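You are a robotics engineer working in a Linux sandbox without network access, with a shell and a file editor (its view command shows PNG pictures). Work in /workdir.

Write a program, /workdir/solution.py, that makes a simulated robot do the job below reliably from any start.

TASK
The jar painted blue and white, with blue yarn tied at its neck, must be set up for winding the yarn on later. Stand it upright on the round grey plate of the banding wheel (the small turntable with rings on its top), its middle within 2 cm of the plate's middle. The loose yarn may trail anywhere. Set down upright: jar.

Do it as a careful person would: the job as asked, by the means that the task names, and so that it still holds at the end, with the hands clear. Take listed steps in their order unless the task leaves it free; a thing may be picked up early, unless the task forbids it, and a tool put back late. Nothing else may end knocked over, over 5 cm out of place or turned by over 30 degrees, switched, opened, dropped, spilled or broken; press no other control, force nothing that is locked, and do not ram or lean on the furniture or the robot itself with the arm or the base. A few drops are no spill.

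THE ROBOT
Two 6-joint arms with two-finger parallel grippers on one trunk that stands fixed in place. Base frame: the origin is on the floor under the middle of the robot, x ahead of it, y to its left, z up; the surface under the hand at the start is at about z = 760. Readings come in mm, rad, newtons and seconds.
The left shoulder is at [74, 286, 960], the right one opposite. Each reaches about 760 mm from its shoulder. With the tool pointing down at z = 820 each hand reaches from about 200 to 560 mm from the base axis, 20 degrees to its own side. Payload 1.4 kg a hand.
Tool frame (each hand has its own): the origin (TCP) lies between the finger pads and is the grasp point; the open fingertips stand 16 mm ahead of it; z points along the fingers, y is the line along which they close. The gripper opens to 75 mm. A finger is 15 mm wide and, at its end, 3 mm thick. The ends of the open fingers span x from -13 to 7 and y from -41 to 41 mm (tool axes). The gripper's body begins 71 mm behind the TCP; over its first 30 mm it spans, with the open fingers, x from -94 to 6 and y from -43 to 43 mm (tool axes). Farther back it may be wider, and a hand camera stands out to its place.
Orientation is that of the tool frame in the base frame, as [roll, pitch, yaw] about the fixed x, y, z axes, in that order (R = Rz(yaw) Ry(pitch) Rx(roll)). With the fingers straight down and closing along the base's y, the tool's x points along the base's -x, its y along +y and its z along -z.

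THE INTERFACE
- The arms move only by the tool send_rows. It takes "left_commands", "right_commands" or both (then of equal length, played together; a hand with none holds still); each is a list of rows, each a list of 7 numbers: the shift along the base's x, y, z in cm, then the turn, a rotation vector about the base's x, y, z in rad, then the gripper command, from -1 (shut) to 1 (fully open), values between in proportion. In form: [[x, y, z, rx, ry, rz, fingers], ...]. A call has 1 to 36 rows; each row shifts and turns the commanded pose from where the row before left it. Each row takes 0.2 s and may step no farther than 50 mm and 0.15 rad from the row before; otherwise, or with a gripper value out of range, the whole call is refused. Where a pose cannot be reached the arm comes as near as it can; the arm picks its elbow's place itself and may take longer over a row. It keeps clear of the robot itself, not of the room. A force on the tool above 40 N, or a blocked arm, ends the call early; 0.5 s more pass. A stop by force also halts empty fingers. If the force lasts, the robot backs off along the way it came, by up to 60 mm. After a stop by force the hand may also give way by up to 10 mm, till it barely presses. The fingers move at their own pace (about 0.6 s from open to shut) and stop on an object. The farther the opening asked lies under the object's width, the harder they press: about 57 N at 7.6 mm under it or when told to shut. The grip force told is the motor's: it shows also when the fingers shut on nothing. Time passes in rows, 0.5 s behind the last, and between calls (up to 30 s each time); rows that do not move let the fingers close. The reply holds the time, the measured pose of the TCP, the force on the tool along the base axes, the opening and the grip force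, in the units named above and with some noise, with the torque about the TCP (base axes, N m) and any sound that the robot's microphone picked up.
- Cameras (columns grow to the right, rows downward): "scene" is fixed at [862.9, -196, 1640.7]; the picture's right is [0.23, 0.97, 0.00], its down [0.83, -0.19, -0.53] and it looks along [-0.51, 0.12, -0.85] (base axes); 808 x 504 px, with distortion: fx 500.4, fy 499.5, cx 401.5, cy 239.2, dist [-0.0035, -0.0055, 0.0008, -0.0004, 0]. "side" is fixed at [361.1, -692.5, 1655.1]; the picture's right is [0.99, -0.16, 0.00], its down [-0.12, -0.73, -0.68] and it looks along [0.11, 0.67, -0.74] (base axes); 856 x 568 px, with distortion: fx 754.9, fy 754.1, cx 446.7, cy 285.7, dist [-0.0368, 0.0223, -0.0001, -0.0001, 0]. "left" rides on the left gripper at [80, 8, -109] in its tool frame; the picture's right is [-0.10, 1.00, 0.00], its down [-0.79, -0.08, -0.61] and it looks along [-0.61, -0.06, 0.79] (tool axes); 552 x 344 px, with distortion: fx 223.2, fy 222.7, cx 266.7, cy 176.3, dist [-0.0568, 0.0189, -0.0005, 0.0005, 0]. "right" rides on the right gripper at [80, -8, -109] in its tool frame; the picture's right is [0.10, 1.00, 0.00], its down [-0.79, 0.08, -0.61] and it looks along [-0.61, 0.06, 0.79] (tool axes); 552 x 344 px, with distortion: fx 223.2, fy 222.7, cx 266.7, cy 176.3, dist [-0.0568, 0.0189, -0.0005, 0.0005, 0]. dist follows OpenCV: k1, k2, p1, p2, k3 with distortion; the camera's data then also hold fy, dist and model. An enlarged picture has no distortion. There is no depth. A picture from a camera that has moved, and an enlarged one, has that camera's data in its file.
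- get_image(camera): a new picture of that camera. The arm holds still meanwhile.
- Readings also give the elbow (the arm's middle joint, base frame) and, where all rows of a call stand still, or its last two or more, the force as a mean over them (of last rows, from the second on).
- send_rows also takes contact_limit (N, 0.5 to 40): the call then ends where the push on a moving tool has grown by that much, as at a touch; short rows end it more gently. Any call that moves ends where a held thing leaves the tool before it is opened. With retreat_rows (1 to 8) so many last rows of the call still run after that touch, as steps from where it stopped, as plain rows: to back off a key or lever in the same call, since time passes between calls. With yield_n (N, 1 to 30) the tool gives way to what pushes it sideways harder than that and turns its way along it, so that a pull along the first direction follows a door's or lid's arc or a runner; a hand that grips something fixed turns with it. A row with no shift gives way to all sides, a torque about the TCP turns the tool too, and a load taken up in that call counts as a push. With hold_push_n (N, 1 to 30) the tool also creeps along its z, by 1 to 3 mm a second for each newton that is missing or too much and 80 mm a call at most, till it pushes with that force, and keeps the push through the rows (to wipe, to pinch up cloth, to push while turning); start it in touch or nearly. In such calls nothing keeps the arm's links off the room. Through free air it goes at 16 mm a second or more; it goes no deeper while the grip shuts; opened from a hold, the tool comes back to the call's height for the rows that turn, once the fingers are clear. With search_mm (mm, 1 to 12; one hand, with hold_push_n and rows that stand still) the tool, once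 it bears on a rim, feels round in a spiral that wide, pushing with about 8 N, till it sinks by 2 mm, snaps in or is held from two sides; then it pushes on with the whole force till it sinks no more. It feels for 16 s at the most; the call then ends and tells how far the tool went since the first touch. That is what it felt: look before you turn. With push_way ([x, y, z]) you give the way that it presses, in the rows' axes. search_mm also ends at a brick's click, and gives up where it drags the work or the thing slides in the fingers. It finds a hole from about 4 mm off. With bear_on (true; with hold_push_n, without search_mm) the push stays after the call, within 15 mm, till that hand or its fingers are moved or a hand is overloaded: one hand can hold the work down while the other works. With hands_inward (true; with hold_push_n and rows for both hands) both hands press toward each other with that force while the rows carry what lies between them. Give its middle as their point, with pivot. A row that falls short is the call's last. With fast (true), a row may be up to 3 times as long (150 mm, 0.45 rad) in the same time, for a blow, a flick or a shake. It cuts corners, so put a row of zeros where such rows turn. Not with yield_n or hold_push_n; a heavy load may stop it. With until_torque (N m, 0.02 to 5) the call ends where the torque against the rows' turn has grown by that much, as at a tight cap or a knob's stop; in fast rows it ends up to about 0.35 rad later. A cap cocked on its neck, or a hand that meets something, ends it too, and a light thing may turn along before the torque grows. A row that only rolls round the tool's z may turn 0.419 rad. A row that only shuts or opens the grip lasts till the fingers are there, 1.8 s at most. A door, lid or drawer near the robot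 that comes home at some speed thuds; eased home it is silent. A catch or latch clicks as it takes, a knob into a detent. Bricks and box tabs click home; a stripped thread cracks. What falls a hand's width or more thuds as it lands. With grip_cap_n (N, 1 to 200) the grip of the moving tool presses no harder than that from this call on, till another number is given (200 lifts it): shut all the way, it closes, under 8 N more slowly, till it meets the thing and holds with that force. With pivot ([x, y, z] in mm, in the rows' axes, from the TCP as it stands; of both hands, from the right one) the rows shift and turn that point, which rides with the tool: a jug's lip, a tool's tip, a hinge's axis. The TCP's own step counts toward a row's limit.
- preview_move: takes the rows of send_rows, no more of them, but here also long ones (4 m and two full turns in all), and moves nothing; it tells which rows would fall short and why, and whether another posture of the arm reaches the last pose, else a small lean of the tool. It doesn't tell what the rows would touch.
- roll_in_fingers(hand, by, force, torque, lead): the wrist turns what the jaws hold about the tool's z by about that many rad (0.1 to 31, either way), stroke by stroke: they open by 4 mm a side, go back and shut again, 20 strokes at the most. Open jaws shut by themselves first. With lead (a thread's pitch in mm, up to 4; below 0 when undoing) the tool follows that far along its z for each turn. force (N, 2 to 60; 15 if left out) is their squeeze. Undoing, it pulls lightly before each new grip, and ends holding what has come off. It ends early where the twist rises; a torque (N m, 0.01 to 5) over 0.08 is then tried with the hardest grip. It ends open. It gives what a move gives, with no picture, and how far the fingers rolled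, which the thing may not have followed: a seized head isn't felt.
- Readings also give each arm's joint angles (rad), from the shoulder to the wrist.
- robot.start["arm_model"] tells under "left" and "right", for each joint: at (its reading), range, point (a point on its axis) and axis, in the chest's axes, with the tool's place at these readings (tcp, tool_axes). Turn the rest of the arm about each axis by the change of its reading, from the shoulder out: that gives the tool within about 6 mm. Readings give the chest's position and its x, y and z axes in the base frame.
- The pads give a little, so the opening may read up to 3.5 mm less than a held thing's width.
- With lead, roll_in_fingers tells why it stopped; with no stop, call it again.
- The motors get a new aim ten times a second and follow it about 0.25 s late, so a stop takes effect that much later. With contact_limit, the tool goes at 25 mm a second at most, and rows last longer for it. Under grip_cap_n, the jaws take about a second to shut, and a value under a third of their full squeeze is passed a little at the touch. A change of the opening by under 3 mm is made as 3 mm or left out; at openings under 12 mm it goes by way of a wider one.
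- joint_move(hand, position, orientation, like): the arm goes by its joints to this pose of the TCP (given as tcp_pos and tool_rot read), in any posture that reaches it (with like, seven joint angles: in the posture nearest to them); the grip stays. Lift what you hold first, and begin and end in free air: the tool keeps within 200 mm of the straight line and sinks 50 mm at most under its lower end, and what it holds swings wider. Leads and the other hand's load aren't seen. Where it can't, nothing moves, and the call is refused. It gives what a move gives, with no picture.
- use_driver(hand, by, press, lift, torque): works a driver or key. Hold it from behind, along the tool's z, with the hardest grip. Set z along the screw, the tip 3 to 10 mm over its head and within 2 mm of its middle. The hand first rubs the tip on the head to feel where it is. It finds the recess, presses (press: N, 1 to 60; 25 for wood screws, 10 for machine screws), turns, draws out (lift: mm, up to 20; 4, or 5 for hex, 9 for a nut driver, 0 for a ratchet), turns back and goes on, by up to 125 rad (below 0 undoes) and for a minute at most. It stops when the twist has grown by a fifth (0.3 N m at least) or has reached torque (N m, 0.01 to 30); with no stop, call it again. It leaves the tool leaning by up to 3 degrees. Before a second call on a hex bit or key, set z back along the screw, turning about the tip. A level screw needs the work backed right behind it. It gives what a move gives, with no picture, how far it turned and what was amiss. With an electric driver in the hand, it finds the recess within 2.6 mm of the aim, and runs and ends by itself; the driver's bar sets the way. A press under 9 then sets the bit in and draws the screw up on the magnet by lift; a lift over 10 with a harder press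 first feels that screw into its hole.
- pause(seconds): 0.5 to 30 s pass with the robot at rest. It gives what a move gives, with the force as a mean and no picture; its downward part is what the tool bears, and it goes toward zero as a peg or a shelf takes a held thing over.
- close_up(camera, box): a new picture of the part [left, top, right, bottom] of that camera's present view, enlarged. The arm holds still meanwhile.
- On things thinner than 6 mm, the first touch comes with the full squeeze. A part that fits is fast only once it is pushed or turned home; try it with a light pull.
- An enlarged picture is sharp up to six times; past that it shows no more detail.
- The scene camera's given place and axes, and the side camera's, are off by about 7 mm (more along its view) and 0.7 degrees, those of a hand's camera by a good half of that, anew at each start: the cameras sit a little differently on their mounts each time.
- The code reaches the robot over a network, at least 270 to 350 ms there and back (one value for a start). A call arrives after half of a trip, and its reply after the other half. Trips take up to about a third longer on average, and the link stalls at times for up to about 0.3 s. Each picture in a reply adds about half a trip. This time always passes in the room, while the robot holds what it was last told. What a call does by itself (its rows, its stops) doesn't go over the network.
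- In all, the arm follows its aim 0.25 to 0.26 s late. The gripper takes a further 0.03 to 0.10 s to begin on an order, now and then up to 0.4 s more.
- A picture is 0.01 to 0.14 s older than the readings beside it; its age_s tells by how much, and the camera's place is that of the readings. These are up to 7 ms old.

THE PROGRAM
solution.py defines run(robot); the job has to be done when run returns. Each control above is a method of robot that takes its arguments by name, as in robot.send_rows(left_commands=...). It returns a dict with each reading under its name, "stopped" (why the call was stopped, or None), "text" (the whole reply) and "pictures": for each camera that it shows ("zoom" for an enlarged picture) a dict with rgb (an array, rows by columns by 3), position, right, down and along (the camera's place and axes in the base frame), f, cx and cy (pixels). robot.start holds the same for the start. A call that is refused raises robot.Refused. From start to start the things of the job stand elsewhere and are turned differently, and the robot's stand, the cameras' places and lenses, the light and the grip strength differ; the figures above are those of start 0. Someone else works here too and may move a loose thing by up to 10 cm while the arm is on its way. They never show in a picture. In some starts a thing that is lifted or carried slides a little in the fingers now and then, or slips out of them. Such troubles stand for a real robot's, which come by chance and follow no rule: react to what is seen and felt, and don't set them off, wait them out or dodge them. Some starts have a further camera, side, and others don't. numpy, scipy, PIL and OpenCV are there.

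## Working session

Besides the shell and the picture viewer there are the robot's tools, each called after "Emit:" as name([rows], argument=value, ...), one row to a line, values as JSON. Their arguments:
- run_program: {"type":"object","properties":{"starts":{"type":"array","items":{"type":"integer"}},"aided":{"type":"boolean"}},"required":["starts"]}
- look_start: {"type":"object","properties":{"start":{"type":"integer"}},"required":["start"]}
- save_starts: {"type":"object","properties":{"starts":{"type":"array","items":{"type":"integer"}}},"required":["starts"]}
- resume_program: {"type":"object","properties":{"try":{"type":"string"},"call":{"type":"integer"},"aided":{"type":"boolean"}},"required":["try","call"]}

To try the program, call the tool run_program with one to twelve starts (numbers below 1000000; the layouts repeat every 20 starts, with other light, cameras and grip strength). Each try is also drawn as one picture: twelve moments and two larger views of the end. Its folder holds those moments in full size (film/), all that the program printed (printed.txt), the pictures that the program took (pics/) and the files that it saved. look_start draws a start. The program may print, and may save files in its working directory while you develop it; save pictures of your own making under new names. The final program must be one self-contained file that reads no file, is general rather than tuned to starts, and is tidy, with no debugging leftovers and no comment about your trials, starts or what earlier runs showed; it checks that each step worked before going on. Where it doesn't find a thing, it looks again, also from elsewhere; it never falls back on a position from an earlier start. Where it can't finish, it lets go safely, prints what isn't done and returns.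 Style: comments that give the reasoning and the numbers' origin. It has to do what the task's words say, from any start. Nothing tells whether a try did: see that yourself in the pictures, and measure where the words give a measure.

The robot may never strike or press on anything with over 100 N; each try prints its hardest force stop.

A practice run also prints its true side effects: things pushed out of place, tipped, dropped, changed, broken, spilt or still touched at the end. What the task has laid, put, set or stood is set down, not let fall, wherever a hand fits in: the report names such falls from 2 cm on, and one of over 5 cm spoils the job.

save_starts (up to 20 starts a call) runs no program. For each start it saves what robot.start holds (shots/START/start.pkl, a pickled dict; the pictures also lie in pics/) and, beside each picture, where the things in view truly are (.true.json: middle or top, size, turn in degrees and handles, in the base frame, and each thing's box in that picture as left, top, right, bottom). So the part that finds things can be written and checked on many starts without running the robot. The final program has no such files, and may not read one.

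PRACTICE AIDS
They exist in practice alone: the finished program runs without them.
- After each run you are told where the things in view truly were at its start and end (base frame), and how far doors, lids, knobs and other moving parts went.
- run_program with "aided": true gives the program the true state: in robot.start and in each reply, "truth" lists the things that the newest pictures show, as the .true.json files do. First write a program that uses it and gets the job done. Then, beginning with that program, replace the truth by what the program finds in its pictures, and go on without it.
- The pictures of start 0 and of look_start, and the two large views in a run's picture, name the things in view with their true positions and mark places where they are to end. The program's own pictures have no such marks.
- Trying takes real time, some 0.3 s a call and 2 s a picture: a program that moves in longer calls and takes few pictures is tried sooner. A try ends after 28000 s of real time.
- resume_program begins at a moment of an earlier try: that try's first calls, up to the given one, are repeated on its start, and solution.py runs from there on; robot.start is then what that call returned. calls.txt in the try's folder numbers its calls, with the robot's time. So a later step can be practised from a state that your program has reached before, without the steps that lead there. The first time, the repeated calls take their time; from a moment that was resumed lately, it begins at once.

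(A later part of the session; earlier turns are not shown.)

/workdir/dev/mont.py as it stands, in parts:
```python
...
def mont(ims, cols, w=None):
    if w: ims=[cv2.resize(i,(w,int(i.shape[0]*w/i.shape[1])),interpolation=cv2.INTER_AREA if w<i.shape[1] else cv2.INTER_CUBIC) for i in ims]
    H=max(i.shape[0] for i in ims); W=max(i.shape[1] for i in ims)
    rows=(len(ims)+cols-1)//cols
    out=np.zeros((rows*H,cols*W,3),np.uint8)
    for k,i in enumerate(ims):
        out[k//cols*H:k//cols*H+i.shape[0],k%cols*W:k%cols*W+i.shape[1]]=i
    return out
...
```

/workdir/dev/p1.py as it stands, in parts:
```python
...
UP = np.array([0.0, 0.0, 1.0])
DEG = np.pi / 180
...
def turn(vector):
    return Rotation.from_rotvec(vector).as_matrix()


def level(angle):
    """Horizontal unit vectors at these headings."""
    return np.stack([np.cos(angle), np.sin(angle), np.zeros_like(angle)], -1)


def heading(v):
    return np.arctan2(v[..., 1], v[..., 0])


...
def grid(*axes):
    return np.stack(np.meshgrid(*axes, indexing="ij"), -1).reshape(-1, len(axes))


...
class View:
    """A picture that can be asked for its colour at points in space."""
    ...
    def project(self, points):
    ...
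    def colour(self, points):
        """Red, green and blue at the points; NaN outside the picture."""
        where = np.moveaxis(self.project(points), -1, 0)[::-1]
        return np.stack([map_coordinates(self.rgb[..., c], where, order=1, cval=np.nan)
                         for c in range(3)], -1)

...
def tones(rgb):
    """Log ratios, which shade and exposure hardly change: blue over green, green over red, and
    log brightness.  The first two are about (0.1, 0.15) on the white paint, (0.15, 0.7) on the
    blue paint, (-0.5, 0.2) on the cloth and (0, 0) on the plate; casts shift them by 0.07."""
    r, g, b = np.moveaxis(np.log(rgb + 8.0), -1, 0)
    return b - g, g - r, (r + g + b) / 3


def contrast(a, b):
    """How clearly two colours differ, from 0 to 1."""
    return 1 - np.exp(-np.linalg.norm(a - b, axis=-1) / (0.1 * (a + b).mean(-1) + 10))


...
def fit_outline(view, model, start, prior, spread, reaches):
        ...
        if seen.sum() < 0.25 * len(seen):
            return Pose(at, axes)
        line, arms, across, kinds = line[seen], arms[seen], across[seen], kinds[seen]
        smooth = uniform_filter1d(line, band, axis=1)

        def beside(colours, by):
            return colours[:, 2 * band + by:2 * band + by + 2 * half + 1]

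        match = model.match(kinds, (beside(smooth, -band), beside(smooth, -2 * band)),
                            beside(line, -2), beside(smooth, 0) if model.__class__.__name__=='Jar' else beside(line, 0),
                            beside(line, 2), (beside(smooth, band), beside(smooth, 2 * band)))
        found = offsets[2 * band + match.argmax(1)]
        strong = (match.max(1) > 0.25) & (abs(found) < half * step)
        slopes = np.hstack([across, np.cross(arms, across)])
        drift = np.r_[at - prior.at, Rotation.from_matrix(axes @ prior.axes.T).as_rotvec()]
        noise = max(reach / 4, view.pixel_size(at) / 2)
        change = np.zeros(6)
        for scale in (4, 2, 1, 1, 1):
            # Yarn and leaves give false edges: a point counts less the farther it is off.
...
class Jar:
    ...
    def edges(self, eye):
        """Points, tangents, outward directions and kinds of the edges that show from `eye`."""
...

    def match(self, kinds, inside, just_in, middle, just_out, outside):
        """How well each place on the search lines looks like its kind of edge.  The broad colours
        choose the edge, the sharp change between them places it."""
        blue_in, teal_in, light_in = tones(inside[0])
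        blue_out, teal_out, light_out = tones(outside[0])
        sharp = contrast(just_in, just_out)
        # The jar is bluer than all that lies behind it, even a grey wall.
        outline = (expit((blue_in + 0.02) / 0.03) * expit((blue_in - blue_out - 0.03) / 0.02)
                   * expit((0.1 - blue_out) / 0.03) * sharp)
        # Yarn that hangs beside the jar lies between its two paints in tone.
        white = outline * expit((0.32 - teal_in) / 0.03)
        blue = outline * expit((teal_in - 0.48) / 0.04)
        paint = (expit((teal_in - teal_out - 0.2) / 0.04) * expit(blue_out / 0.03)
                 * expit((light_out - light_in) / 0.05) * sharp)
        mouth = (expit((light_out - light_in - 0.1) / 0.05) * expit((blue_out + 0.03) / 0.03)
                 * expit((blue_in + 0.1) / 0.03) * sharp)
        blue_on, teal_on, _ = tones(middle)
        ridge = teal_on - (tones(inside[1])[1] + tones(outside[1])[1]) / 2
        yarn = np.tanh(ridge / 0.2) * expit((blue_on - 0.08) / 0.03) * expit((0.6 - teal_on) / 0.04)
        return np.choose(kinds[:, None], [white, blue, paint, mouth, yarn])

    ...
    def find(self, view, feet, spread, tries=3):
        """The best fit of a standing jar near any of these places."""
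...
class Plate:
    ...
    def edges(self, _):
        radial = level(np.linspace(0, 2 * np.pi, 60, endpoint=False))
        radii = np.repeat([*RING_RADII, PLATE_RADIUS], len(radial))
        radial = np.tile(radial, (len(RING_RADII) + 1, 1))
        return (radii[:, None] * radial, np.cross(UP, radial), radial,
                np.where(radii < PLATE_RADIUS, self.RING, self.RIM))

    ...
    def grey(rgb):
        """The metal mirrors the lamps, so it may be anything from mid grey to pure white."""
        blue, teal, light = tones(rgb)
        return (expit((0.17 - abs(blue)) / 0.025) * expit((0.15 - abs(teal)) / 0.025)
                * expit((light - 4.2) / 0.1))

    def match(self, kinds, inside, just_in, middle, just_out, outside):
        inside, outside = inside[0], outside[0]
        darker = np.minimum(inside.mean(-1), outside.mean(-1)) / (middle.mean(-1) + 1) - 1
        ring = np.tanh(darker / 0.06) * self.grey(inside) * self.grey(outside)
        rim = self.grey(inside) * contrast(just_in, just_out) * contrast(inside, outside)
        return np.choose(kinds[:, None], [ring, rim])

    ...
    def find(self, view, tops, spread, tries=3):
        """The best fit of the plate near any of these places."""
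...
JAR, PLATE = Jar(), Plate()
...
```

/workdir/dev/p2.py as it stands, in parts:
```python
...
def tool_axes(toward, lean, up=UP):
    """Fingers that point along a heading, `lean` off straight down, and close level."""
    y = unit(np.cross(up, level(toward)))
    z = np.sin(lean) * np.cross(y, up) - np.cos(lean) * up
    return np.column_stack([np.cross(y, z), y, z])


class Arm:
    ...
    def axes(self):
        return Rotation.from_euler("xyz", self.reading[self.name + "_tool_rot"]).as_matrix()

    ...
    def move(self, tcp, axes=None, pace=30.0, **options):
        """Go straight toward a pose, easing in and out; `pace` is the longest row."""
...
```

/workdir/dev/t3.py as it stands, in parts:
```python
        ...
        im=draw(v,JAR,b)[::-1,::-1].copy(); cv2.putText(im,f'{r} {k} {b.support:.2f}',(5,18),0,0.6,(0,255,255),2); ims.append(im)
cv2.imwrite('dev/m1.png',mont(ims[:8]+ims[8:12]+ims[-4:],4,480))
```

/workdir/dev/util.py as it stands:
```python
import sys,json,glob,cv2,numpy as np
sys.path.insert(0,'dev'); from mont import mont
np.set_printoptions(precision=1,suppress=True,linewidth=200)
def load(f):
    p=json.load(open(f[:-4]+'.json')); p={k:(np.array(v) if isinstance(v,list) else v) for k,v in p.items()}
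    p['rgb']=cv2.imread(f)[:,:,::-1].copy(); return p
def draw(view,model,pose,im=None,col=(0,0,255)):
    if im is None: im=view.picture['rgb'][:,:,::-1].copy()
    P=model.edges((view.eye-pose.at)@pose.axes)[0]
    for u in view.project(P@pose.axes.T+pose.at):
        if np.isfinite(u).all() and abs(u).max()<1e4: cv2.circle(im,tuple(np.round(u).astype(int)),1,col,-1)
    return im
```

Emit:
run_program(starts=[9,0], aided=true)

```text
start 9: the program ran to its end; ended at 152 s after 97 calls; force stops 0; side effects: none; picture: runs/012_start9/film.png
truly, at the start (base frame, mm): leaf-patterned jar middle [622.0, -56.0, 827.0], turned -149.0 degrees; banding wheel top [445.0, 49.0, 820.0], turned -135.0 degrees; glue gun switch middle [255.0, -650.0, 854.0], slid to 0.0 (shut 0.0, open 13.0); pearl flower middle [252.0, -462.0, 762.0], turned -84.0 degrees; pearl flower middle [267.0, -476.0, 762.0], turned 1.0 degrees; pearl flower middle [265.0, -449.0, 762.0], turned -101.0 degrees; pearl flower middle [279.0, -463.0, 762.0], turned -16.0 degrees; pearl flower middle [240.0, -474.0, 762.0], turned -67.0 degrees; pearl flower middle [254.0, -489.0, 762.0], turned 18.0 degrees; pearl flower middle [278.0, -436.0, 762.0], turned -118.0 degrees; pearl flower middle [281.0, -490.0, 762.0], turned 86.0 degrees; pearl flower middle [292.0, -450.0, 762.0], turned -33.0 degrees; pearl flower middle [293.0, -477.0, 762.0], turned 69.0 degrees; backing card middle [279.0, -463.0, 760.0], turned -135.0 degrees; pearl flower middle [268.0, -503.0, 762.0], turned 103.0 degrees; pearl flower middle [306.0, -465.0, 762.0], turned 52.0 degrees
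truly, at the end (base frame, mm): leaf-patterned jar middle [599.0, -64.0, 827.0], turned -141.0 degrees; banding wheel top [445.0, 49.0, 820.0], turned -135.0 degrees; banding wheel head middle [445.0, 49.0, 814.0], turned to -0.0 degrees (shut 0.0, open 360.0); banding wheel middle [445.0, 49.0, 781.0], turned -135.0 degrees; length of yarn middle [665.0, 98.0, 765.0]; pearl flower middle [291.0, -424.0, 762.0], turned -135.0 degrees; pearl flower middle [305.0, -438.0, 762.0], turned -50.0 degrees; spare foam leaf middle [387.0, -484.0, 761.0], turned 15.0 degrees; pearl flower middle [319.0, -452.0, 762.0], turned 35.0 degrees; spare foam leaf middle [412.0, -504.0, 761.0], turned -40.0 degrees; pearl flower middle [278.0, -436.0, 762.0], turned -118.0 degrees
truly, parts that move: glue gun switch slides from 0 (shut) to 13 (open) mm: 0 at the start, 0 to 0 on the way, 0 at the end; banding wheel head turns from 0 (shut) to 360 (open) degrees: -0 at the start, -0 to -0 on the way, -0 at the end; white tea light button slides from 0 (shut) to 2 (open) mm: -0 at the start, -0 to -0 on the way, -0 at the end
   [0] past -155.1 side 8.3 h 226.5 roll -2.4 tilt [ 0.7 -2.5] sup 0.68 w 75.0 T [622.0, -56.0] 760.0 0 -149.0 t 10.5
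right lean 70.0
   [1] past -84.3 side 0.8 h 144.4 roll -0.2 tilt [ 0.9 -2.7] sup 0.63 w 75.0 T [622.0, -56.0] 760.0 0 -149.0 t 16.8
   [2] past -37.8 side 0.9 h 127.2 roll 0.3 tilt [ 0.7 -2.7] sup 0.56 w 75.0 T [622.0, -56.0] 760.0 0 -149.0 t 23.5
TRY 110 6 yaw off 8.01373087043508
   [5] past 6.2 side -0.3 h 109.2 roll -0.0 tilt [ 0.8 -3. ] sup 0.50 w 75.0 T [622.0, -56.0] 760.0 0 -149.0 t 42.4
   [6] past 6.4 side -0.5 h 109.2 roll 0.4 tilt [ 0.5 -2.7] sup 0.49 w 72.9 T [622.0, -56.0] 760.0 0 -149.0 t 44.8
TRY 102 6 yaw off 8.024621926354564
   [9] past 11.1 side -2.4 h 112.3 roll 0.4 tilt [ 0.9 -2.7] sup 0.50 w 75.0 T [622.0, -55.0] 760.0 0 -150.0 t 63.1
   [10] past 11.0 side -0.9 h 111.8 roll 0.4 tilt [ 0.8 -2.7] sup 0.48 w 71.9 T [623.0, -56.0] 760.0 0 -150.0 t 65.3
TRY 96 6 yaw off 7.2246903534258164
   [13] past -4.2 side -0.8 h 105.7 roll 0.4 tilt [ 1.1 -1.5] sup 0.50 w 75.0 T [609.0, -60.0] 760.0 0 -130.0 t 95.0
   [14] past -4.2 side -1.1 h 105.4 roll 0.5 tilt [ 1.1 -1.4] sup 0.51 w 74.2 T [609.0, -60.0] 760.0 0 -130.0 t 97.3
TRY 90 6 yaw off 9.01998773225006
   [17] past 2.6 side 1.2 h 88.0 roll 0.3 tilt [ 1.2 -3.1] sup 0.43 w 75.0 T [600.0, -65.0] 760.0 0 -132.0 t 117.6
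   [18] past 3.0 side 1.0 h 88.1 roll 0.4 tilt [ 0.8 -3.3] sup 0.44 w 74.1 T [600.0, -65.0] 760.0 0 -132.0 t 119.9
TRY 84 6 yaw off 11.077760175419678
   [21] past 2.5 side 0.8 h 84.8 roll 0.4 tilt [ 0.1 -3.2] sup 0.47 w 75.0 T [602.0, -64.0] 760.0 0 -138.0 t 144.9
   [22] past 2.1 side 0.7 h 84.9 roll 0.8 tilt [-0.3 -2.9] sup 0.44 w 73.1 T [602.0, -64.0] 760.0 0 -138.0 t 147.2

start 0: the program ran to its end; ended at 145 s after 95 calls; force stops 0; side effects: none; picture: runs/012_start0/film.png
truly, at the start (base frame, mm): leaf-patterned jar middle [714.0, -220.0, 827.0], turned -69.0 degrees; banding wheel top [410.0, 14.0, 820.0], turned -135.0 degrees; glue gun switch middle [220.0, -685.0, 854.0], slid to 0.0 (shut 0.0, open 13.0); pearl flower middle [230.0, -484.0, 762.0], turned -101.0 degrees; pearl flower middle [217.0, -497.0, 762.0], turned -84.0 degrees; pearl flower middle [244.0, -498.0, 762.0], turned -16.0 degrees; pearl flower middle [231.0, -511.0, 762.0], turned 1.0 degrees; pearl flower middle [243.0, -472.0, 762.0], turned -118.0 degrees; pearl flower middle [204.0, -510.0, 762.0], turned -67.0 degrees; pearl flower middle [257.0, -486.0, 762.0], turned -33.0 degrees; pearl flower middle [219.0, -524.0, 762.0], turned 18.0 degrees; pearl flower middle [245.0, -525.0, 762.0], turned 86.0 degrees; backing card middle [244.0, -498.0, 760.0], turned -135.0 degrees; pearl flower middle [233.0, -538.0, 762.0], turned 103.0 degrees; banding wheel head middle [410.0, 14.0, 814.0], turned to -0.0 degrees (shut 0.0, open 360.0); pearl flower middle [255.0, -459.0, 762.0], turned -135.0 degrees
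truly, at the end (base frame, mm): leaf-patterned jar middle [707.0, -222.0, 827.0], turned -78.0 degrees; banding wheel top [410.0, 14.0, 820.0], turned -135.0 degrees; length of yarn middle [568.0, -150.0, 767.0]; white tea light button middle [824.0, -447.0, 779.0], slid to -0.0 (shut 0.0, open 2.0); cloth daisy middle [935.0, -345.0, 781.0], turned -137.0 degrees; electric tea light middle [831.0, -456.0, 778.0], turned -143.0 degrees; electric tea light middle [764.0, -522.0, 778.0], turned -119.0 degrees; electric tea light middle [819.0, -510.0, 778.0], turned -131.0 degrees; banding wheel head middle [410.0, 14.0, 814.0], turned to -0.0 degrees (shut 0.0, open 360.0); cloth daisy middle [978.0, -373.0, 781.0], turned -133.0 degrees; banding wheel middle [410.0, 14.0, 781.0], turned -135.0 degrees; blue paint pot lid middle [990.0, -78.0, 818.0], turned -125.0 degrees; blue paint pot middle [990.0, -78.0, 790.0], turned -125.0 degrees; wooden bead middle [740.0, -596.0, 922.0], turned -135.0 degrees; blue ribbon reel middle [740.0, -613.0, 850.0], turned -45.0 degrees; lid middle [902.0, -534.0, 849.0], turned -135.0 degrees
truly, parts that move: glue gun switch slides from 0 (shut) to 13 (open) mm: 0 at the start, 0 to 0 on the way, 0 at the end; banding wheel head turns from 0 (shut) to 360 (open) degrees: -0 at the start, -0 to -0 on the way, -0 at the end; yellow tea light button slides from 0 (shut) to 2 (open) mm: -0 at the start, -0 to -0 on the way, -0 at the end; white tea light button slides from 0 (shut) to 2 (open) mm: -0 at the start, -0 to -0 on the way, -0 at the end
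   [0] past -142.9 side -3.3 h 229.4 roll -1.9 tilt [ 0.3 -2. ] sup 0.69 w 75.0 T [714.0, -220.0] 760.0 0 -69.0 t 11.2
right lean 70.0
   [1] past -84.1 side -2.1 h 149.1 roll -1.5 tilt [ 0.3 -3.1] sup 0.60 w 75.0 T [714.0, -220.0] 760.0 0 -69.0 t 16.1
   [2] past -36.1 side 1.9 h 128.7 roll -0.6 tilt [-0.5 -3.9] sup 0.68 w 75.0 T [714.0, -220.0] 760.0 0 -69.0 t 20.4
TRY 110 6 yaw off 17.639696092711745
   [5] past 17.5 side -1.9 h 112.9 roll -0.5 tilt [-2.7 -4.6] sup 0.42 w 75.0 T [714.0, -220.0] 760.0 0 -69.0 t 41.0
   [6] past 10.9 side -0.6 h 116.2 roll -0.0 tilt [-1.7 -4. ] sup 0.58 w 71.8 T [714.0, -221.0] 760.0 0 -69.0 t 43.3
TRY 102 6 yaw off 21.964370867192326
   [9] past 14.1 side -2.0 h 99.1 roll -0.0 tilt [-3.4 -4.5] sup 0.42 w 75.0 T [713.0, -220.0] 760.0 0 -70.0 t 65.5
   [10] past 14.7 side -1.3 h 98.2 roll -0.2 tilt [-4.1 -4.6] sup 0.46 w 72.8 T [714.0, -221.0] 760.0 0 -70.0 t 67.8
TRY 96 6 yaw off 23.45247987158065
   [13] past 14.0 side -1.2 h 94.1 roll -1.0 tilt [-3.1 -5.1] sup 0.36 w 75.0 T [713.0, -221.0] 760.0 0 -71.0 t 90.4
   [14] past 14.8 side -1.3 h 93.1 roll -0.6 tilt [-3.7 -4.8] sup 0.38 w 72.4 T [713.0, -221.0] 760.0 0 -71.0 t 92.7
TRY 90 6 yaw off 26.92981183621954
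   [17] past 14.3 side -2.9 h 88.5 roll -1.0 tilt [-3.7 -4.7] sup 0.38 w 75.0 T [712.0, -221.0] 760.0 0 -73.0 t 113.6
   [18] past 14.4 side -1.9 h 88.6 roll -1.1 tilt [-3.5 -4.8] sup 0.39 w 71.8 T [713.0, -222.0] 760.0 0 -73.0 t 115.9
TRY 84 6 yaw off 29.970630347887997
   [21] past 8.7 side -3.7 h 85.4 roll -0.5 tilt [-4.  -4.6] sup 0.45 w 75.0 T [711.0, -222.0] 760.0 0 -75.0 t 136.9
   [22] past 8.0 side -2.3 h 85.4 roll -0.5 tilt [-3.8 -4.6] sup 0.34 w 70.5 T [711.0, -223.0] 760.0 0 -74.0 t 139.2
```

```bash
cd /workdir; cat > dev/p3y.py <<'E'

import pickle
np.set_printoptions(precision=1, suppress=True, linewidth=200)
def run(robot):
    arm = Arm(robot, 'right')
    h = 0.3
    L = []
    cmd = [arm.tcp, arm.axes]
    send0 = arm.send
    def send(rows, **o):
        for r in rows:
            cmd[0] = cmd[0] + np.asarray(r[:3]); cmd[1] = turn(np.asarray(r[3:], float)) @ cmd[1]
        st = send0(rows, **o)
        L.append((cmd[0], cmd[1], arm.tcp, arm.axes, np.array(arm.reading['right_joint angles']), arm.reading['time']))
        return st
    arm.send = send
    A = tool_axes(h, 65 * DEG)
    arm.move(np.r_[arm.base[:2], 990] + 640 * level(np.array(h)), A)
    f, s = level(np.array(h)), level(np.array(h + np.pi / 2))
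    for d in (np.r_[2.5 * UP, 0, 0, 0], np.r_[2.5 * f, 0, 0, 0], np.r_[2.5 * s, 0, 0, 0], np.r_[0, 0, 0, 0.012 * A[:, 2]]):
        for sign in (1, -1, 1):
            for i in range(12):
                arm.send([sign * d, np.zeros(6)])
    pickle.dump((L, robot.start['arm_model'], robot.start['chest axes'], robot.start['chest position']), open('play.pkl', 'wb'))
E
cat dev/p1.py dev/p2.py dev/p3y.py > solution.py
```

```text
(no output)
```

Emit:
run_program(starts=[9,1], aided=true)

```text
start 9: the program ran to its end; ended at 184 s after 145 calls; force stops 0; side effects: none; picture: runs/013_start9/film.png
truly, at the start (base frame, mm): leaf-patterned jar middle [622.0, -56.0, 827.0], turned -149.0 degrees; banding wheel top [445.0, 49.0, 820.0], turned -135.0 degrees; glue gun switch middle [255.0, -650.0, 854.0], slid to 0.0 (shut 0.0, open 13.0); pearl flower middle [252.0, -462.0, 762.0], turned -84.0 degrees; pearl flower middle [267.0, -476.0, 762.0], turned 1.0 degrees; pearl flower middle [265.0, -449.0, 762.0], turned -101.0 degrees; pearl flower middle [279.0, -463.0, 762.0], turned -16.0 degrees; pearl flower middle [240.0, -474.0, 762.0], turned -67.0 degrees; pearl flower middle [254.0, -489.0, 762.0], turned 18.0 degrees; pearl flower middle [278.0, -436.0, 762.0], turned -118.0 degrees; pearl flower middle [281.0, -490.0, 762.0], turned 86.0 degrees; pearl flower middle [292.0, -450.0, 762.0], turned -33.0 degrees; pearl flower middle [293.0, -477.0, 762.0], turned 69.0 degrees; backing card middle [279.0, -463.0, 760.0], turned -135.0 degrees; pearl flower middle [268.0, -503.0, 762.0], turned 103.0 degrees; pearl flower middle [306.0, -465.0, 762.0], turned 52.0 degrees
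truly, at the end (base frame, mm): leaf-patterned jar middle [622.0, -56.0, 827.0], turned -149.0 degrees; banding wheel top [445.0, 49.0, 820.0], turned -135.0 degrees; banding wheel head middle [445.0, 49.0, 814.0], turned to -0.0 degrees (shut 0.0, open 360.0); length of yarn middle [667.0, 99.0, 765.0]; banding wheel middle [445.0, 49.0, 781.0], turned -135.0 degrees; blue paint pot lid middle [1025.0, -42.0, 818.0], turned -125.0 degrees; blue paint pot middle [1025.0, -42.0, 790.0], turned -125.0 degrees; cloth daisy middle [971.0, -310.0, 781.0], turned -137.0 degrees; white paint pot lid middle [1082.0, -113.0, 818.0], turned -143.0 degrees
truly, parts that move: glue gun switch slides from 0 (shut) to 13 (open) mm: 0 at the start, 0 to 0 on the way, 0 at the end; banding wheel head turns from 0 (shut) to 360 (open) degrees: -0 at the start, -0 to -0 on the way, -0 at the end; white tea light button slides from 0 (shut) to 2 (open) mm: -0 at the start, -0 to -0 on the way, -0 at the end

start 1: the program ran to its end; ended at 191 s after 145 calls; force stops 0; side effects: none; picture: runs/013_start1/film.png
truly, at the start (base frame, mm): leaf-patterned jar middle [763.0, -89.0, 827.0], turned 55.0 degrees; banding wheel top [516.0, 191.0, 820.0], turned -135.0 degrees; glue gun switch middle [326.0, -508.0, 854.0], slid to 0.0 (shut 0.0, open 13.0); hot-melt rod in the glue gun middle [355.0, -558.0, 856.0], slid to 0.0 (shut 0.0, open 46.0); glue gun middle [323.0, -504.0, 808.0], turned 120.0 degrees; glue gun trigger middle [328.0, -511.0, 793.0], turned to -0.0 degrees (shut 0.0, open 22.0); wooden star middle [214.0, -379.0, 762.0], turned -110.0 degrees; pearl flower middle [339.0, -361.0, 762.0], turned 103.0 degrees; wooden heart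 middle [176.0, -410.0, 762.0], turned -85.0 degrees; wooden heart middle [247.0, -339.0, 762.0], turned -135.0 degrees; pearl flower middle [325.0, -347.0, 762.0], turned 18.0 degrees; pearl flower middle [310.0, -333.0, 762.0], turned -67.0 degrees; pearl flower middle [351.0, -349.0, 762.0], turned 86.0 degrees; glitter foam strip middle [390.0, -418.0, 761.0], turned -132.0 degrees; pearl flower middle [337.0, -334.0, 762.0], turned 1.0 degrees; pearl flower middle [323.0, -320.0, 762.0], turned -84.0 degrees
truly, at the end (base frame, mm): leaf-patterned jar middle [763.0, -89.0, 827.0], turned 55.0 degrees; banding wheel top [516.0, 191.0, 820.0], turned -135.0 degrees; length of yarn middle [625.0, -31.0, 769.0]; banding wheel head middle [516.0, 191.0, 814.0], turned to -0.0 degrees (shut 0.0, open 360.0); banding wheel middle [516.0, 191.0, 781.0], turned -135.0 degrees; white tea light button middle [930.0, -270.0, 779.0], slid to -0.0 (shut 0.0, open 2.0); wooden bead middle [846.0, -419.0, 922.0], turned -135.0 degrees; yellow tea light button middle [860.0, -340.0, 779.0], slid to -0.0 (shut 0.0, open 2.0); wooden bead middle [830.0, -436.0, 922.0], turned -135.0 degrees; electric tea light middle [937.0, -279.0, 778.0], turned -143.0 degrees; electric tea light middle [871.0, -346.0, 778.0], turned -119.0 degrees; cloth daisy middle [1041.0, -168.0, 781.0], turned -137.0 degrees; wooden bead middle [813.0, -453.0, 922.0], turned -135.0 degrees; pink tea light button middle [916.0, -326.0, 779.0], slid to -0.0 (shut 0.0, open 2.0); wooden bead middle [796.0, -470.0, 922.0], turned -135.0 degrees; electric tea light middle [925.0, -334.0, 778.0], turned -131.0 degrees
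truly, parts that move: glue gun switch slides from 0 (shut) to 13 (open) mm: 0 at the start, 0 to 0 on the way, 0 at the end; hot-melt rod in the glue gun slides from 0 (shut) to 46 (open) mm: 0 at the start, 0 to 0 on the way, 0 at the end; glue gun trigger turns from 0 (shut) to 22 (open) degrees: -0 at the start, -0 to -0 on the way, -0 at the end; banding wheel head turns from 0 (shut) to 360 (open) degrees: -0 at the start, -0 to -0 on the way, -0 at the end; yellow tea light button slides from 0 (shut) to 2 (open) mm: -0 at the start, -0 to -0 on the way, -0 at the end; white tea light button slides from 0 (shut) to 2 (open) mm: -0 at the start, -0 to -0 on the way, -0 at the end; pink tea light button slides from 0 (shut) to 2 (open) mm: -0 at the start, -0 to -0 on the way, -0 at the end
```

```bash
cd /workdir; cat > dev/t6.py <<'E'
from util import *; import pickle
exec(open('dev/p1.py').read()+open('dev/p2.py').read())
class R: pass
ims=[]
for run in sys.argv[1:]:
    L,model,ca,cp=pickle.load(open(f'runs/{run}/play.pkl','rb'))
    r=R(); r.start={'arm_model':model,'chest axes':ca,'chest position':cp}; a=Arm(r,'right')
    mov=np.diff(model['right']['range'])[:,0]>0
    def fk(q):
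        at,tu=a.rest_tcp,a.rest_axes
        T=turn(a.joint_axes*(q-a.rest)[:,None])
        for p,ro in zip(a.joint_points[::-1],T[::-1]): at,tu=p+ro@(at-p),ro@tu
        return at,tu
    def ik(p,A,q0):
        return least_squares(lambda q:np.r_[fk(q)[0]-p,200*Rotation.from_matrix(fk(q)[1]@A.T).as_rotvec()],q0).x
    QC=[];Q=[]
    for cp_,cA,p,A,q,t in L:
        q=q[mov]; QC.append(ik(cp_,cA,q)); Q.append(ik(p,A,q))
    print('fk err',fk(q)[0]-p,(Q[-1]-q)*1000)
    QC=np.array(QC)*1000;Q=np.array(Q)*1000
    print('lag mrad min',(QC-Q).min(0),'max',(QC-Q).max(0))
    im=np.full((6*150,960,3),255,np.uint8)
    for j in range(6):
        m=QC[:,j].mean(); sc=65/max(abs(QC[:,j]-m).max(),abs(Q[:,j]-m).max())
        for y,c in ((QC[:,j],(255,0,0)),(Q[:,j],(0,0,255))):
            cv2.polylines(im,[np.int32(np.c_[np.arange(len(y))*6.5,j*150+75-(y-m)*sc])],False,c,1)
        cv2.putText(im,f'j{j+1} half range {65/sc:.0f} mrad',(5,j*150+15),0,0.5,(0,0,0),1)
    ims.append(im)
cv2.imwrite('dev/m1.png',np.hstack(ims))
E
python dev/t6.py 013_start9 013_start1
```

```text
fk err [ 0.1  0.3 -0.4] [-0.3 -1.1  0.7  0.2  0.4  0.4]
lag mrad min [ -4.3 -23.1 -16.1 -17.6  -8.4  -7.4] max [ 6.1 17.  18.5 10.2  9.5 10.4]
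fk err [ 0.2 -0.1 -1. ] [ 0.7 -2.7  2.4 -1.9  2.   0.7]
lag mrad min [ -4.  -21.2 -27.4 -14.3  -8.4 -11.1] max [ 6.  20.4 11.5 23.9  8.9  9.8]
```

View /workdir/dev/m1.png

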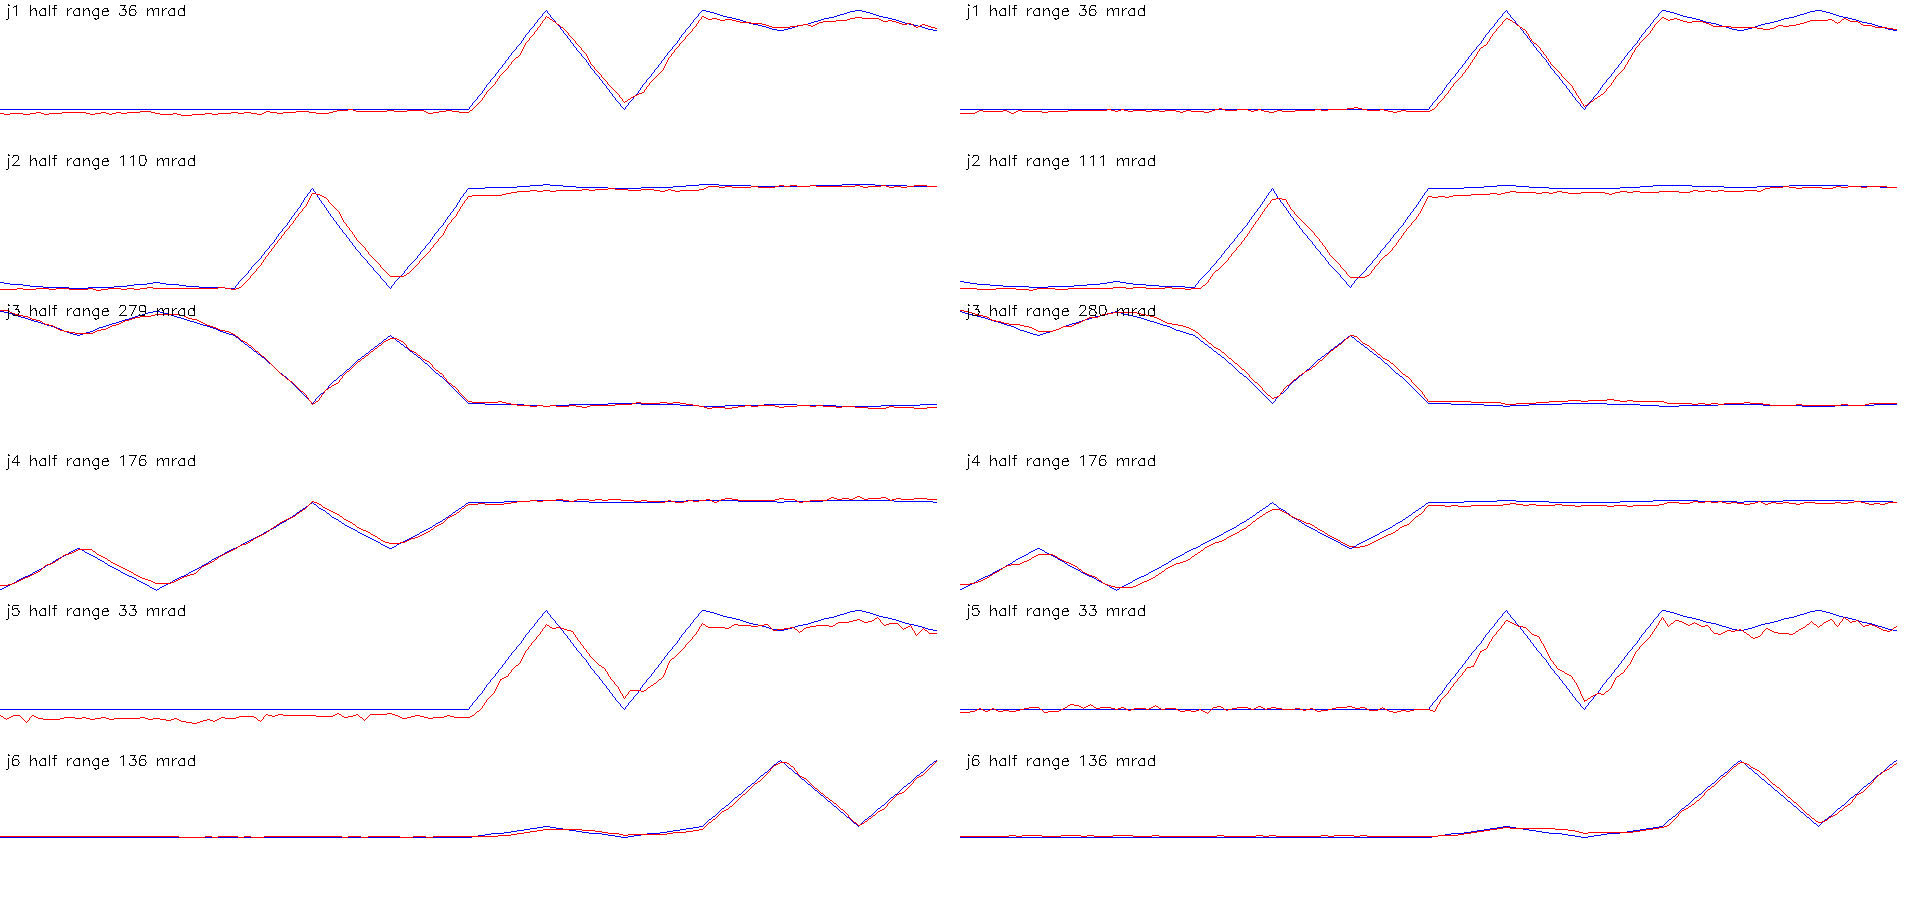

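```bash
cd /workdir; python - <<'E'
s=open('dev/p1.py').read()
s=s.replace("""        match = model.match(kinds, (beside(smooth, -band), beside(smooth, -2 * band)),
                            beside(line, -2), beside(smooth, 0) if model.__class__.__name__=='Jar' else beside(line, 0),
                            beside(line, 2), (beside(smooth, band), beside(smooth, 2 * band)))""",
"""        match = model.match(kinds, {k: beside(smooth, k * band) for k in range(-2, 3)},
                            {k: beside(line, 2 * k) for k in range(-1, 2)})""")
s=s.replace('''    def match(self, kinds, inside, just_in, middle, just_out, outside):
        """How well each place on the search lines looks like its kind of edge.  The broad colours
        choose the edge, the sharp change between them places it."""
        blue_in, teal_in, light_in = tones(inside[0])
        blue_out, teal_out, light_out = tones(outside[0])
        sharp = contrast(just_in, just_out)
''','''    def match(self, kinds, broad, fine):
        """How well each place on the search lines looks like its kind of edge.  The broad colours
        choose the edge, the fine change between them places it; -1 is inside and 1 outside."""
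        blue_in, teal_in, light_in = tones(broad[-1])
        blue_out, teal_out, light_out = tones(broad[1])
        sharp = contrast(fine[-1], fine[1])
''')
s=s.replace("tones(middle)\n        ridge = teal_on - (tones(inside[1])[1] + tones(outside[1])[1]) / 2","tones(broad[0])\n        ridge = teal_on - (tones(broad[-2])[1] + tones(broad[2])[1]) / 2")
s=s.replace("""    def match(self, kinds, inside, just_in, middle, just_out, outside):
        inside, outside = inside[0], outside[0]
        darker = np.minimum(inside.mean(-1), outside.mean(-1)) / (middle.mean(-1) + 1) - 1""","""    def match(self, kinds, broad, fine):
        inside, outside = broad[-1], broad[1]
        darker = np.minimum(inside.mean(-1), outside.mean(-1)) / (fine[0].mean(-1) + 1) - 1""")
s=s.replace("rim = self.grey(inside) * contrast(just_in, just_out) * contrast(inside, outside)","rim = self.grey(inside) * contrast(fine[-1], fine[1]) * contrast(inside, outside)")
open('dev/p1.py','w').write(s)
E
cat dev/t1.py; python dev/t1.py 2>&1 | cut -c1-170 | tail -42
```

```text
import sys,pickle,json,time,os,numpy as np
sys.path.insert(0,'dev'); from p1 import *
np.set_printoptions(precision=1,suppress=True,linewidth=200)
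ids=[int(a) for a in sys.argv[1:]] or range(20)
for i in ids:
    s=pickle.load(open(f'shots/{i}/start.pkl','rb')); row=[]
    T=json.load(open(f'shots/{i}/pics/000_scene.true.json'))['things']
    J=[t for t in T if t['name']=='leaf-patterned jar'][0]; W=[t for t in T if t['name']=='banding wheel' and 'top' in t][0]
    t0=time.time()
    for c in ('scene','side'):
        if c not in s['pictures']: continue
        v=View(s['pictures'][c])
        j=JAR.find(v,grid(np.arange(200,1000,6.),np.arange(-600,600,6.),[760.]),(50,7,1*DEG))
        p=PLATE.find(v,grid(np.arange(200,900,6.),np.arange(-500,500,6.),[820.]),(50,7,.7*DEG))
        ej=j.at-[*J['centre'][:2],760]; ep=p.at-W['top']
        row.append(f"J{ej} {j.support:.2f} t{j.tilt/DEG:.1f} y{(heading(j.axes[:,0])/DEG-J['yaw']+45)%90-45:.0f} P{ep} {p.support:.2f}")
    for h in ('left','right'):
        e,c=mount_error(View(s['pictures'][h]),np.array(s[h+'_tcp_pos']),Rotation.from_euler('xyz',s[h+'_tool_rot']).as_matrix()); row.append(f'{e} {c:.2f}')
    print(i,*row,f'{time.time()-t0:.1f}s',sep=' | ')
0 | J[ 5.8 -4.9  7.7] 0.61 t0.2 y-4 P[ 9.4  0.6 11.5] 0.57 | J[ 4.5 -2.2  1.7] 0.80 t0.4 y-0 P[ 6.4 -1.3  4.3] 0.86 | [-5.1  3.9  0.6] 0.76 | [-1.1 -0.6  2.4] 0.78 | 1.5s
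1 | J[-16.   -0.8   1.5] 0.69 t0.5 y1 P[-14.8  -0.9   7.8] 0.70 | J[ 9.1  5.8 -0.1] 0.86 t0.5 y0 P[8.6 3.7 1.2] 0.91 | [ 1.7 -1.9  0.9] 0.67 | [0.  2.8 0.2] 0.71 | 1.4s
2 | J[8.5 2.8 3. ] 0.67 t0.5 y-2 P[5.6 5.8 9. ] 0.25 | J[-11.3  11.7   3.4] 0.66 t0.9 y0 P[-7.8  5.8 10.9] 0.97 | [ 2.5 -2.4 -1.3] 0.78 | [ 1.5  3.4 -4.1] 0.77 | 1.5s
3 | J[ 3.9 13.7  2.6] 0.73 t0.6 y0 P[ 4.3 10.6  6. ] 0.98 | J[ 1.7 -8.9 -3.1] 0.71 t0.3 y0 P[ 2.8 -7.7  3.5] 0.41 | [-1.1  1.9  0.9] 0.70 | [ 5.8  4.7 -6.7] 0.80 | 1.5s
4 | J[10.9  1.7  3. ] 0.61 t0.5 y-3 P[9.9 4.9 1.4] 0.93 | J[ 0.1 -8.7 -3.7] 0.85 t0.3 y-1 P[ 0.7 -9.7  0.7] 0.68 | [ 6.8  1.9 -3.5] 0.69 | [-0.4  0.2  3.2] 0.73 | 1.4s
5 | J[-12.7   3.1   1.7] 0.34 t0.9 y5 P[ 1.2 -0.9  6.8] 0.90 | J[-1.9  2.8  1.4] 0.70 t0.4 y-1 P[-0.7  3.4  3.9] 0.59 | [-4.5 -0.4  1.3] 0.78 | [ 1.5 -0.2 -3. ] 0.80 | 1.
6 | J[-3.9 -3.3  1.1] 0.82 t0.2 y1 P[-3.5 -5.7  4.5] 0.86 | J[-13.5  -1.8  -2.6] 0.62 t0.6 y3 P[-12.2  -4.5   1.4] 0.83 | [-3.   2.8  7.7] 0.72 | [-5.2  2.8  4.7] 0.69 | 
7 | J[ 1.9  0.2 -5.8] 0.68 t0.2 y1 P[ 5.1  1.1 -1.5] 0.89 | J[-0.8 -4.4 -2.9] 0.76 t0.3 y1 P[ 0.9 -5.3  0.5] 0.83 | [ 1.5  2.8 -0.2] 0.67 | [-5.8  1.9  0.1] 0.71 | 1.5s
8 | J[-10.4 -14.2  -4.6] 0.72 t0.7 y-1 P[ -9. -11.   1.] 0.87 | J[-3.2 -4.6 -3.3] 0.67 t0.8 y-1 P[-3.6 -4.6 -4.3] 0.91 | [ 2.7  2.1 -3.3] 0.76 | [-3.2  2.1  1.2] 0.75 | 1
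9 | J[-6.1  3.3 -7. ] 0.82 t1.0 y-1 P[-5.6  0.2 -7.4] 0.88 | J[ 3.3 -1.3  0.8] 0.75 t0.7 y0 P[ 1.9 -2.1  2.4] 0.93 | [-3.2  1.7  3. ] 0.66 | [-3.4  4.7  6.4] 0.79 | 1.4s
10 | J[10.5 -7.1 -0.1] 0.56 t0.2 y-6 P[ 7.4 -7.7 -2.1] 0.86 | J[16.1  5.7 -4.4] 0.72 t1.3 y-3 P[15.3  4.7 -5. ] 0.88 | [-0.5 -4.1  3.1] 0.79 | [ 6.8 -1.7 -4.8] 0.78 | 1.5
11 | J[ 7.5 -3.6 -5.3] 0.62 t0.8 y2 P[ 9.1 -4.2 -7.8] 0.67 | J[-5.7 -2.1  0.7] 0.72 t0.6 y-1 P[-3.4 -1.6  2.2] 0.89 | [ 4.3  1.7 -1.1] 0.68 | [-6.9  1.7  1.6] 0.76 | 1.6s
12 | J[-11.8  -5.1   0.9] 0.32 t0.9 y-14 P[ -1.1 -10.3   1.5] 0.78 | J[ 1.2 -2.1  1.6] 0.52 t0.3 y1 P[ 0.7 -1.   6.2] 0.92 | [ 2.4 -4.7  3.5] 0.69 | [ 2.8  0.6 -4.4] 0.64
13 | J[9.3 4.7 5.4] 0.49 t0.5 y-3 P[10.5  4.6  8.8] 0.89 | J[-5.  -1.  -2.6] 0.75 t0.2 y1 P[-3.6 -2.6 -0.9] 0.88 | [0.7 0.7 0.3] 0.73 | [ 2.8 -0.2  0.4] 0.73 | 1.4s
14 | J[-0.8 13.1  0.1] 0.30 t0.2 y10 P[ 5.1 13.2 -7.3] 0.90 | J[ 4.1 -7.1 -0.7] 0.82 t0.2 y1 P[ 2.  -8.5 -0.4] 0.72 | [ 4.1  0.6 -4.5] 0.75 | [-8.6  0.6  3.9] 0.80 | 1.4s
15 | J[-1.9  0.5 -3.4] 0.65 t1.3 y-0 P[-1.6 -0.4  0.1] 0.94 | J[ 0.7 -4.9 -5.4] 0.79 t0.9 y3 P[-0.3 -3.6 -3.4] 0.87 | [0.2 0.  2.4] 0.82 | [-1.1  0.6  5. ] 0.72 | 1.4s
16 | J[ 0.1  3.3 -2.3] 0.76 t0.5 y-1 P[-0.1  4.5 -4.3] 0.90 | J[  9.2 -11.2  -3.8] 0.63 t1.3 y-1 P[ 5.1 -7.   3.9] 0.88 | [-1.3  1.3 -4.9] 0.70 | [-1.3  0.2  2.4] 0.68 | 
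17 | J[  6.1 -12.7  -3.9] 0.70 t1.2 y-1 P[  6.9 -10.   -6.2] 0.95 | J[  7.2 -13.1   0.7] 0.65 t0.8 y-1 P[  6.7 -11.7   2.4] 0.90 | [-3.2 -2.8 -3.9] 0.77 | [ 3.9 -5.8  5.5
18 | J[ 5.2 -5.5  1.7] 0.68 t1.0 y1 P[ 5.7 -4.4 -4.4] 0.79 | J[-4.2 12.4 -1.4] 0.67 t0.1 y-0 P[-2.6 15.   1.2] 0.80 | [-3.2 -0.9  2.1] 0.72 | [ 3.4 -2.1 -4.2] 0.76 | 1.4s
19 | J[-2.5 -5.6 -2.7] 0.63 t1.3 y2 P[-2.7 -6.6 -7.2] 0.88 | J[-11.5  -9.   -3.8] 0.68 t0.4 y2 P[-10.6  -7.9   2.3] 0.60 | [-1.3  5.1 -0.4] 0.71 | [ 0.2 -4.9  1.2] 0.76 |
```

```bash
cd /workdir; cat > dev/t7.py <<'E'
from util import *; import pickle, p1_old as O, p1 as N
from p1 import *
ims=[]
for i in range(20):
    s=pickle.load(open(f'shots/{i}/start.pkl','rb')); row=[]
    for c in ('scene','side'):
        v=O.View(s['pictures'][c])
        j=O.JAR.find(v,grid(np.arange(400,900,6.),np.arange(-300,300,6.),[760.]),(50,7,1*DEG))
        tw=heading(v.eye-j.at)
        def smp(r,hs):
            h,a=grid(hs,np.arange(-60,61,10)*DEG).T
            b,t,l=tones(v.colour(j.at+r*level(tw+a)+h[:,None]*UP)); return b,t,l
        b,t,l=smp(40,[15,25,35,45]); b2,t2,l2=smp(35,[70,80,90,100,110]); k=l2>np.nanpercentile(l2,50)
        row.append('blue %.2f %.2f white %.2f %.2f'%(np.nanmedian(b),np.nanmedian(t),np.nanmedian(b2[k]),np.nanmedian(t2[k])))
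        if c=='scene' and i in (5,12,14,0):
            u=v.project(j.at+60*UP).astype(int); n=N.JAR.find(v,grid(np.arange(400,900,6.),np.arange(-300,300,6.),[760.]),(50,7,1*DEG))
            x0,y0=u[0]-50,u[1]-50
            im=cv2.resize(v.picture['rgb'][max(y0,0):y0+100,x0:x0+100,::-1],None,fx=4.5,fy=4.5,interpolation=cv2.INTER_CUBIC)
            P=JAR.edges((v.eye-n.at)@n.axes)[0]
            for q in v.project(P@n.axes.T+n.at): cv2.circle(im,tuple(np.int32((q-[x0,y0]+.5)*4.5)),1,(0,0,255),-1)
            ims.append(im)
    print(i,*row,sep=' | ')
cv2.imwrite('dev/m1.png',mont(ims,4))
E
python dev/t7.py
```

```text
0 | blue 0.08 0.15 white 0.11 0.06 | blue 0.21 0.80 white 0.17 0.21
1 | blue 0.16 0.74 white 0.14 0.20 | blue 0.22 0.78 white 0.11 0.12
2 | blue 0.07 0.63 white 0.04 0.13 | blue 0.16 0.76 white 0.08 0.12
3 | blue 0.19 0.78 white 0.09 0.12 | blue 0.14 0.69 white 0.09 0.21
4 | blue 0.04 0.34 white 0.11 0.16 | blue 0.26 0.78 white 0.15 0.12
5 | blue 0.16 0.53 white 0.10 0.16 | blue 0.22 0.66 white 0.15 0.10
6 | blue 0.21 0.78 white 0.11 0.11 | blue 0.11 0.75 white 0.03 0.16
7 | blue 0.17 0.69 white 0.10 0.12 | blue 0.12 0.74 white 0.08 0.16
8 | blue 0.23 0.74 white 0.13 0.11 | blue 0.11 0.62 white 0.06 0.13
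9 | blue 0.25 0.79 white 0.16 0.16 | blue 0.12 0.72 white 0.14 0.16
10 | blue -0.05 0.41 white 0.05 0.14 | blue 0.08 0.69 white 0.05 0.12
11 | blue 0.14 0.69 white 0.08 0.16 | blue 0.22 0.73 white 0.13 0.11
12 | blue 0.15 0.72 white 0.10 0.14 | blue 0.21 0.57 white 0.16 0.14
13 | blue 0.13 0.56 white 0.10 0.18 | blue 0.24 0.80 white 0.13 0.14
14 | blue 0.06 0.15 white 0.15 0.17 | blue 0.21 0.79 white 0.19 0.22
15 | blue 0.14 0.74 white 0.07 0.17 | blue 0.20 0.75 white 0.10 0.08
16 | blue 0.13 0.64 white 0.11 0.16 | blue 0.25 0.76 white 0.12 0.10
17 | blue 0.20 0.70 white 0.13 0.14 | blue 0.08 0.67 white 0.02 0.08
18 | blue 0.05 0.52 white 0.07 0.17 | blue 0.14 0.69 white 0.10 0.16
19 | blue 0.02 0.49 white 0.03 0.14 | blue 0.15 0.70 white 0.11 0.17
```

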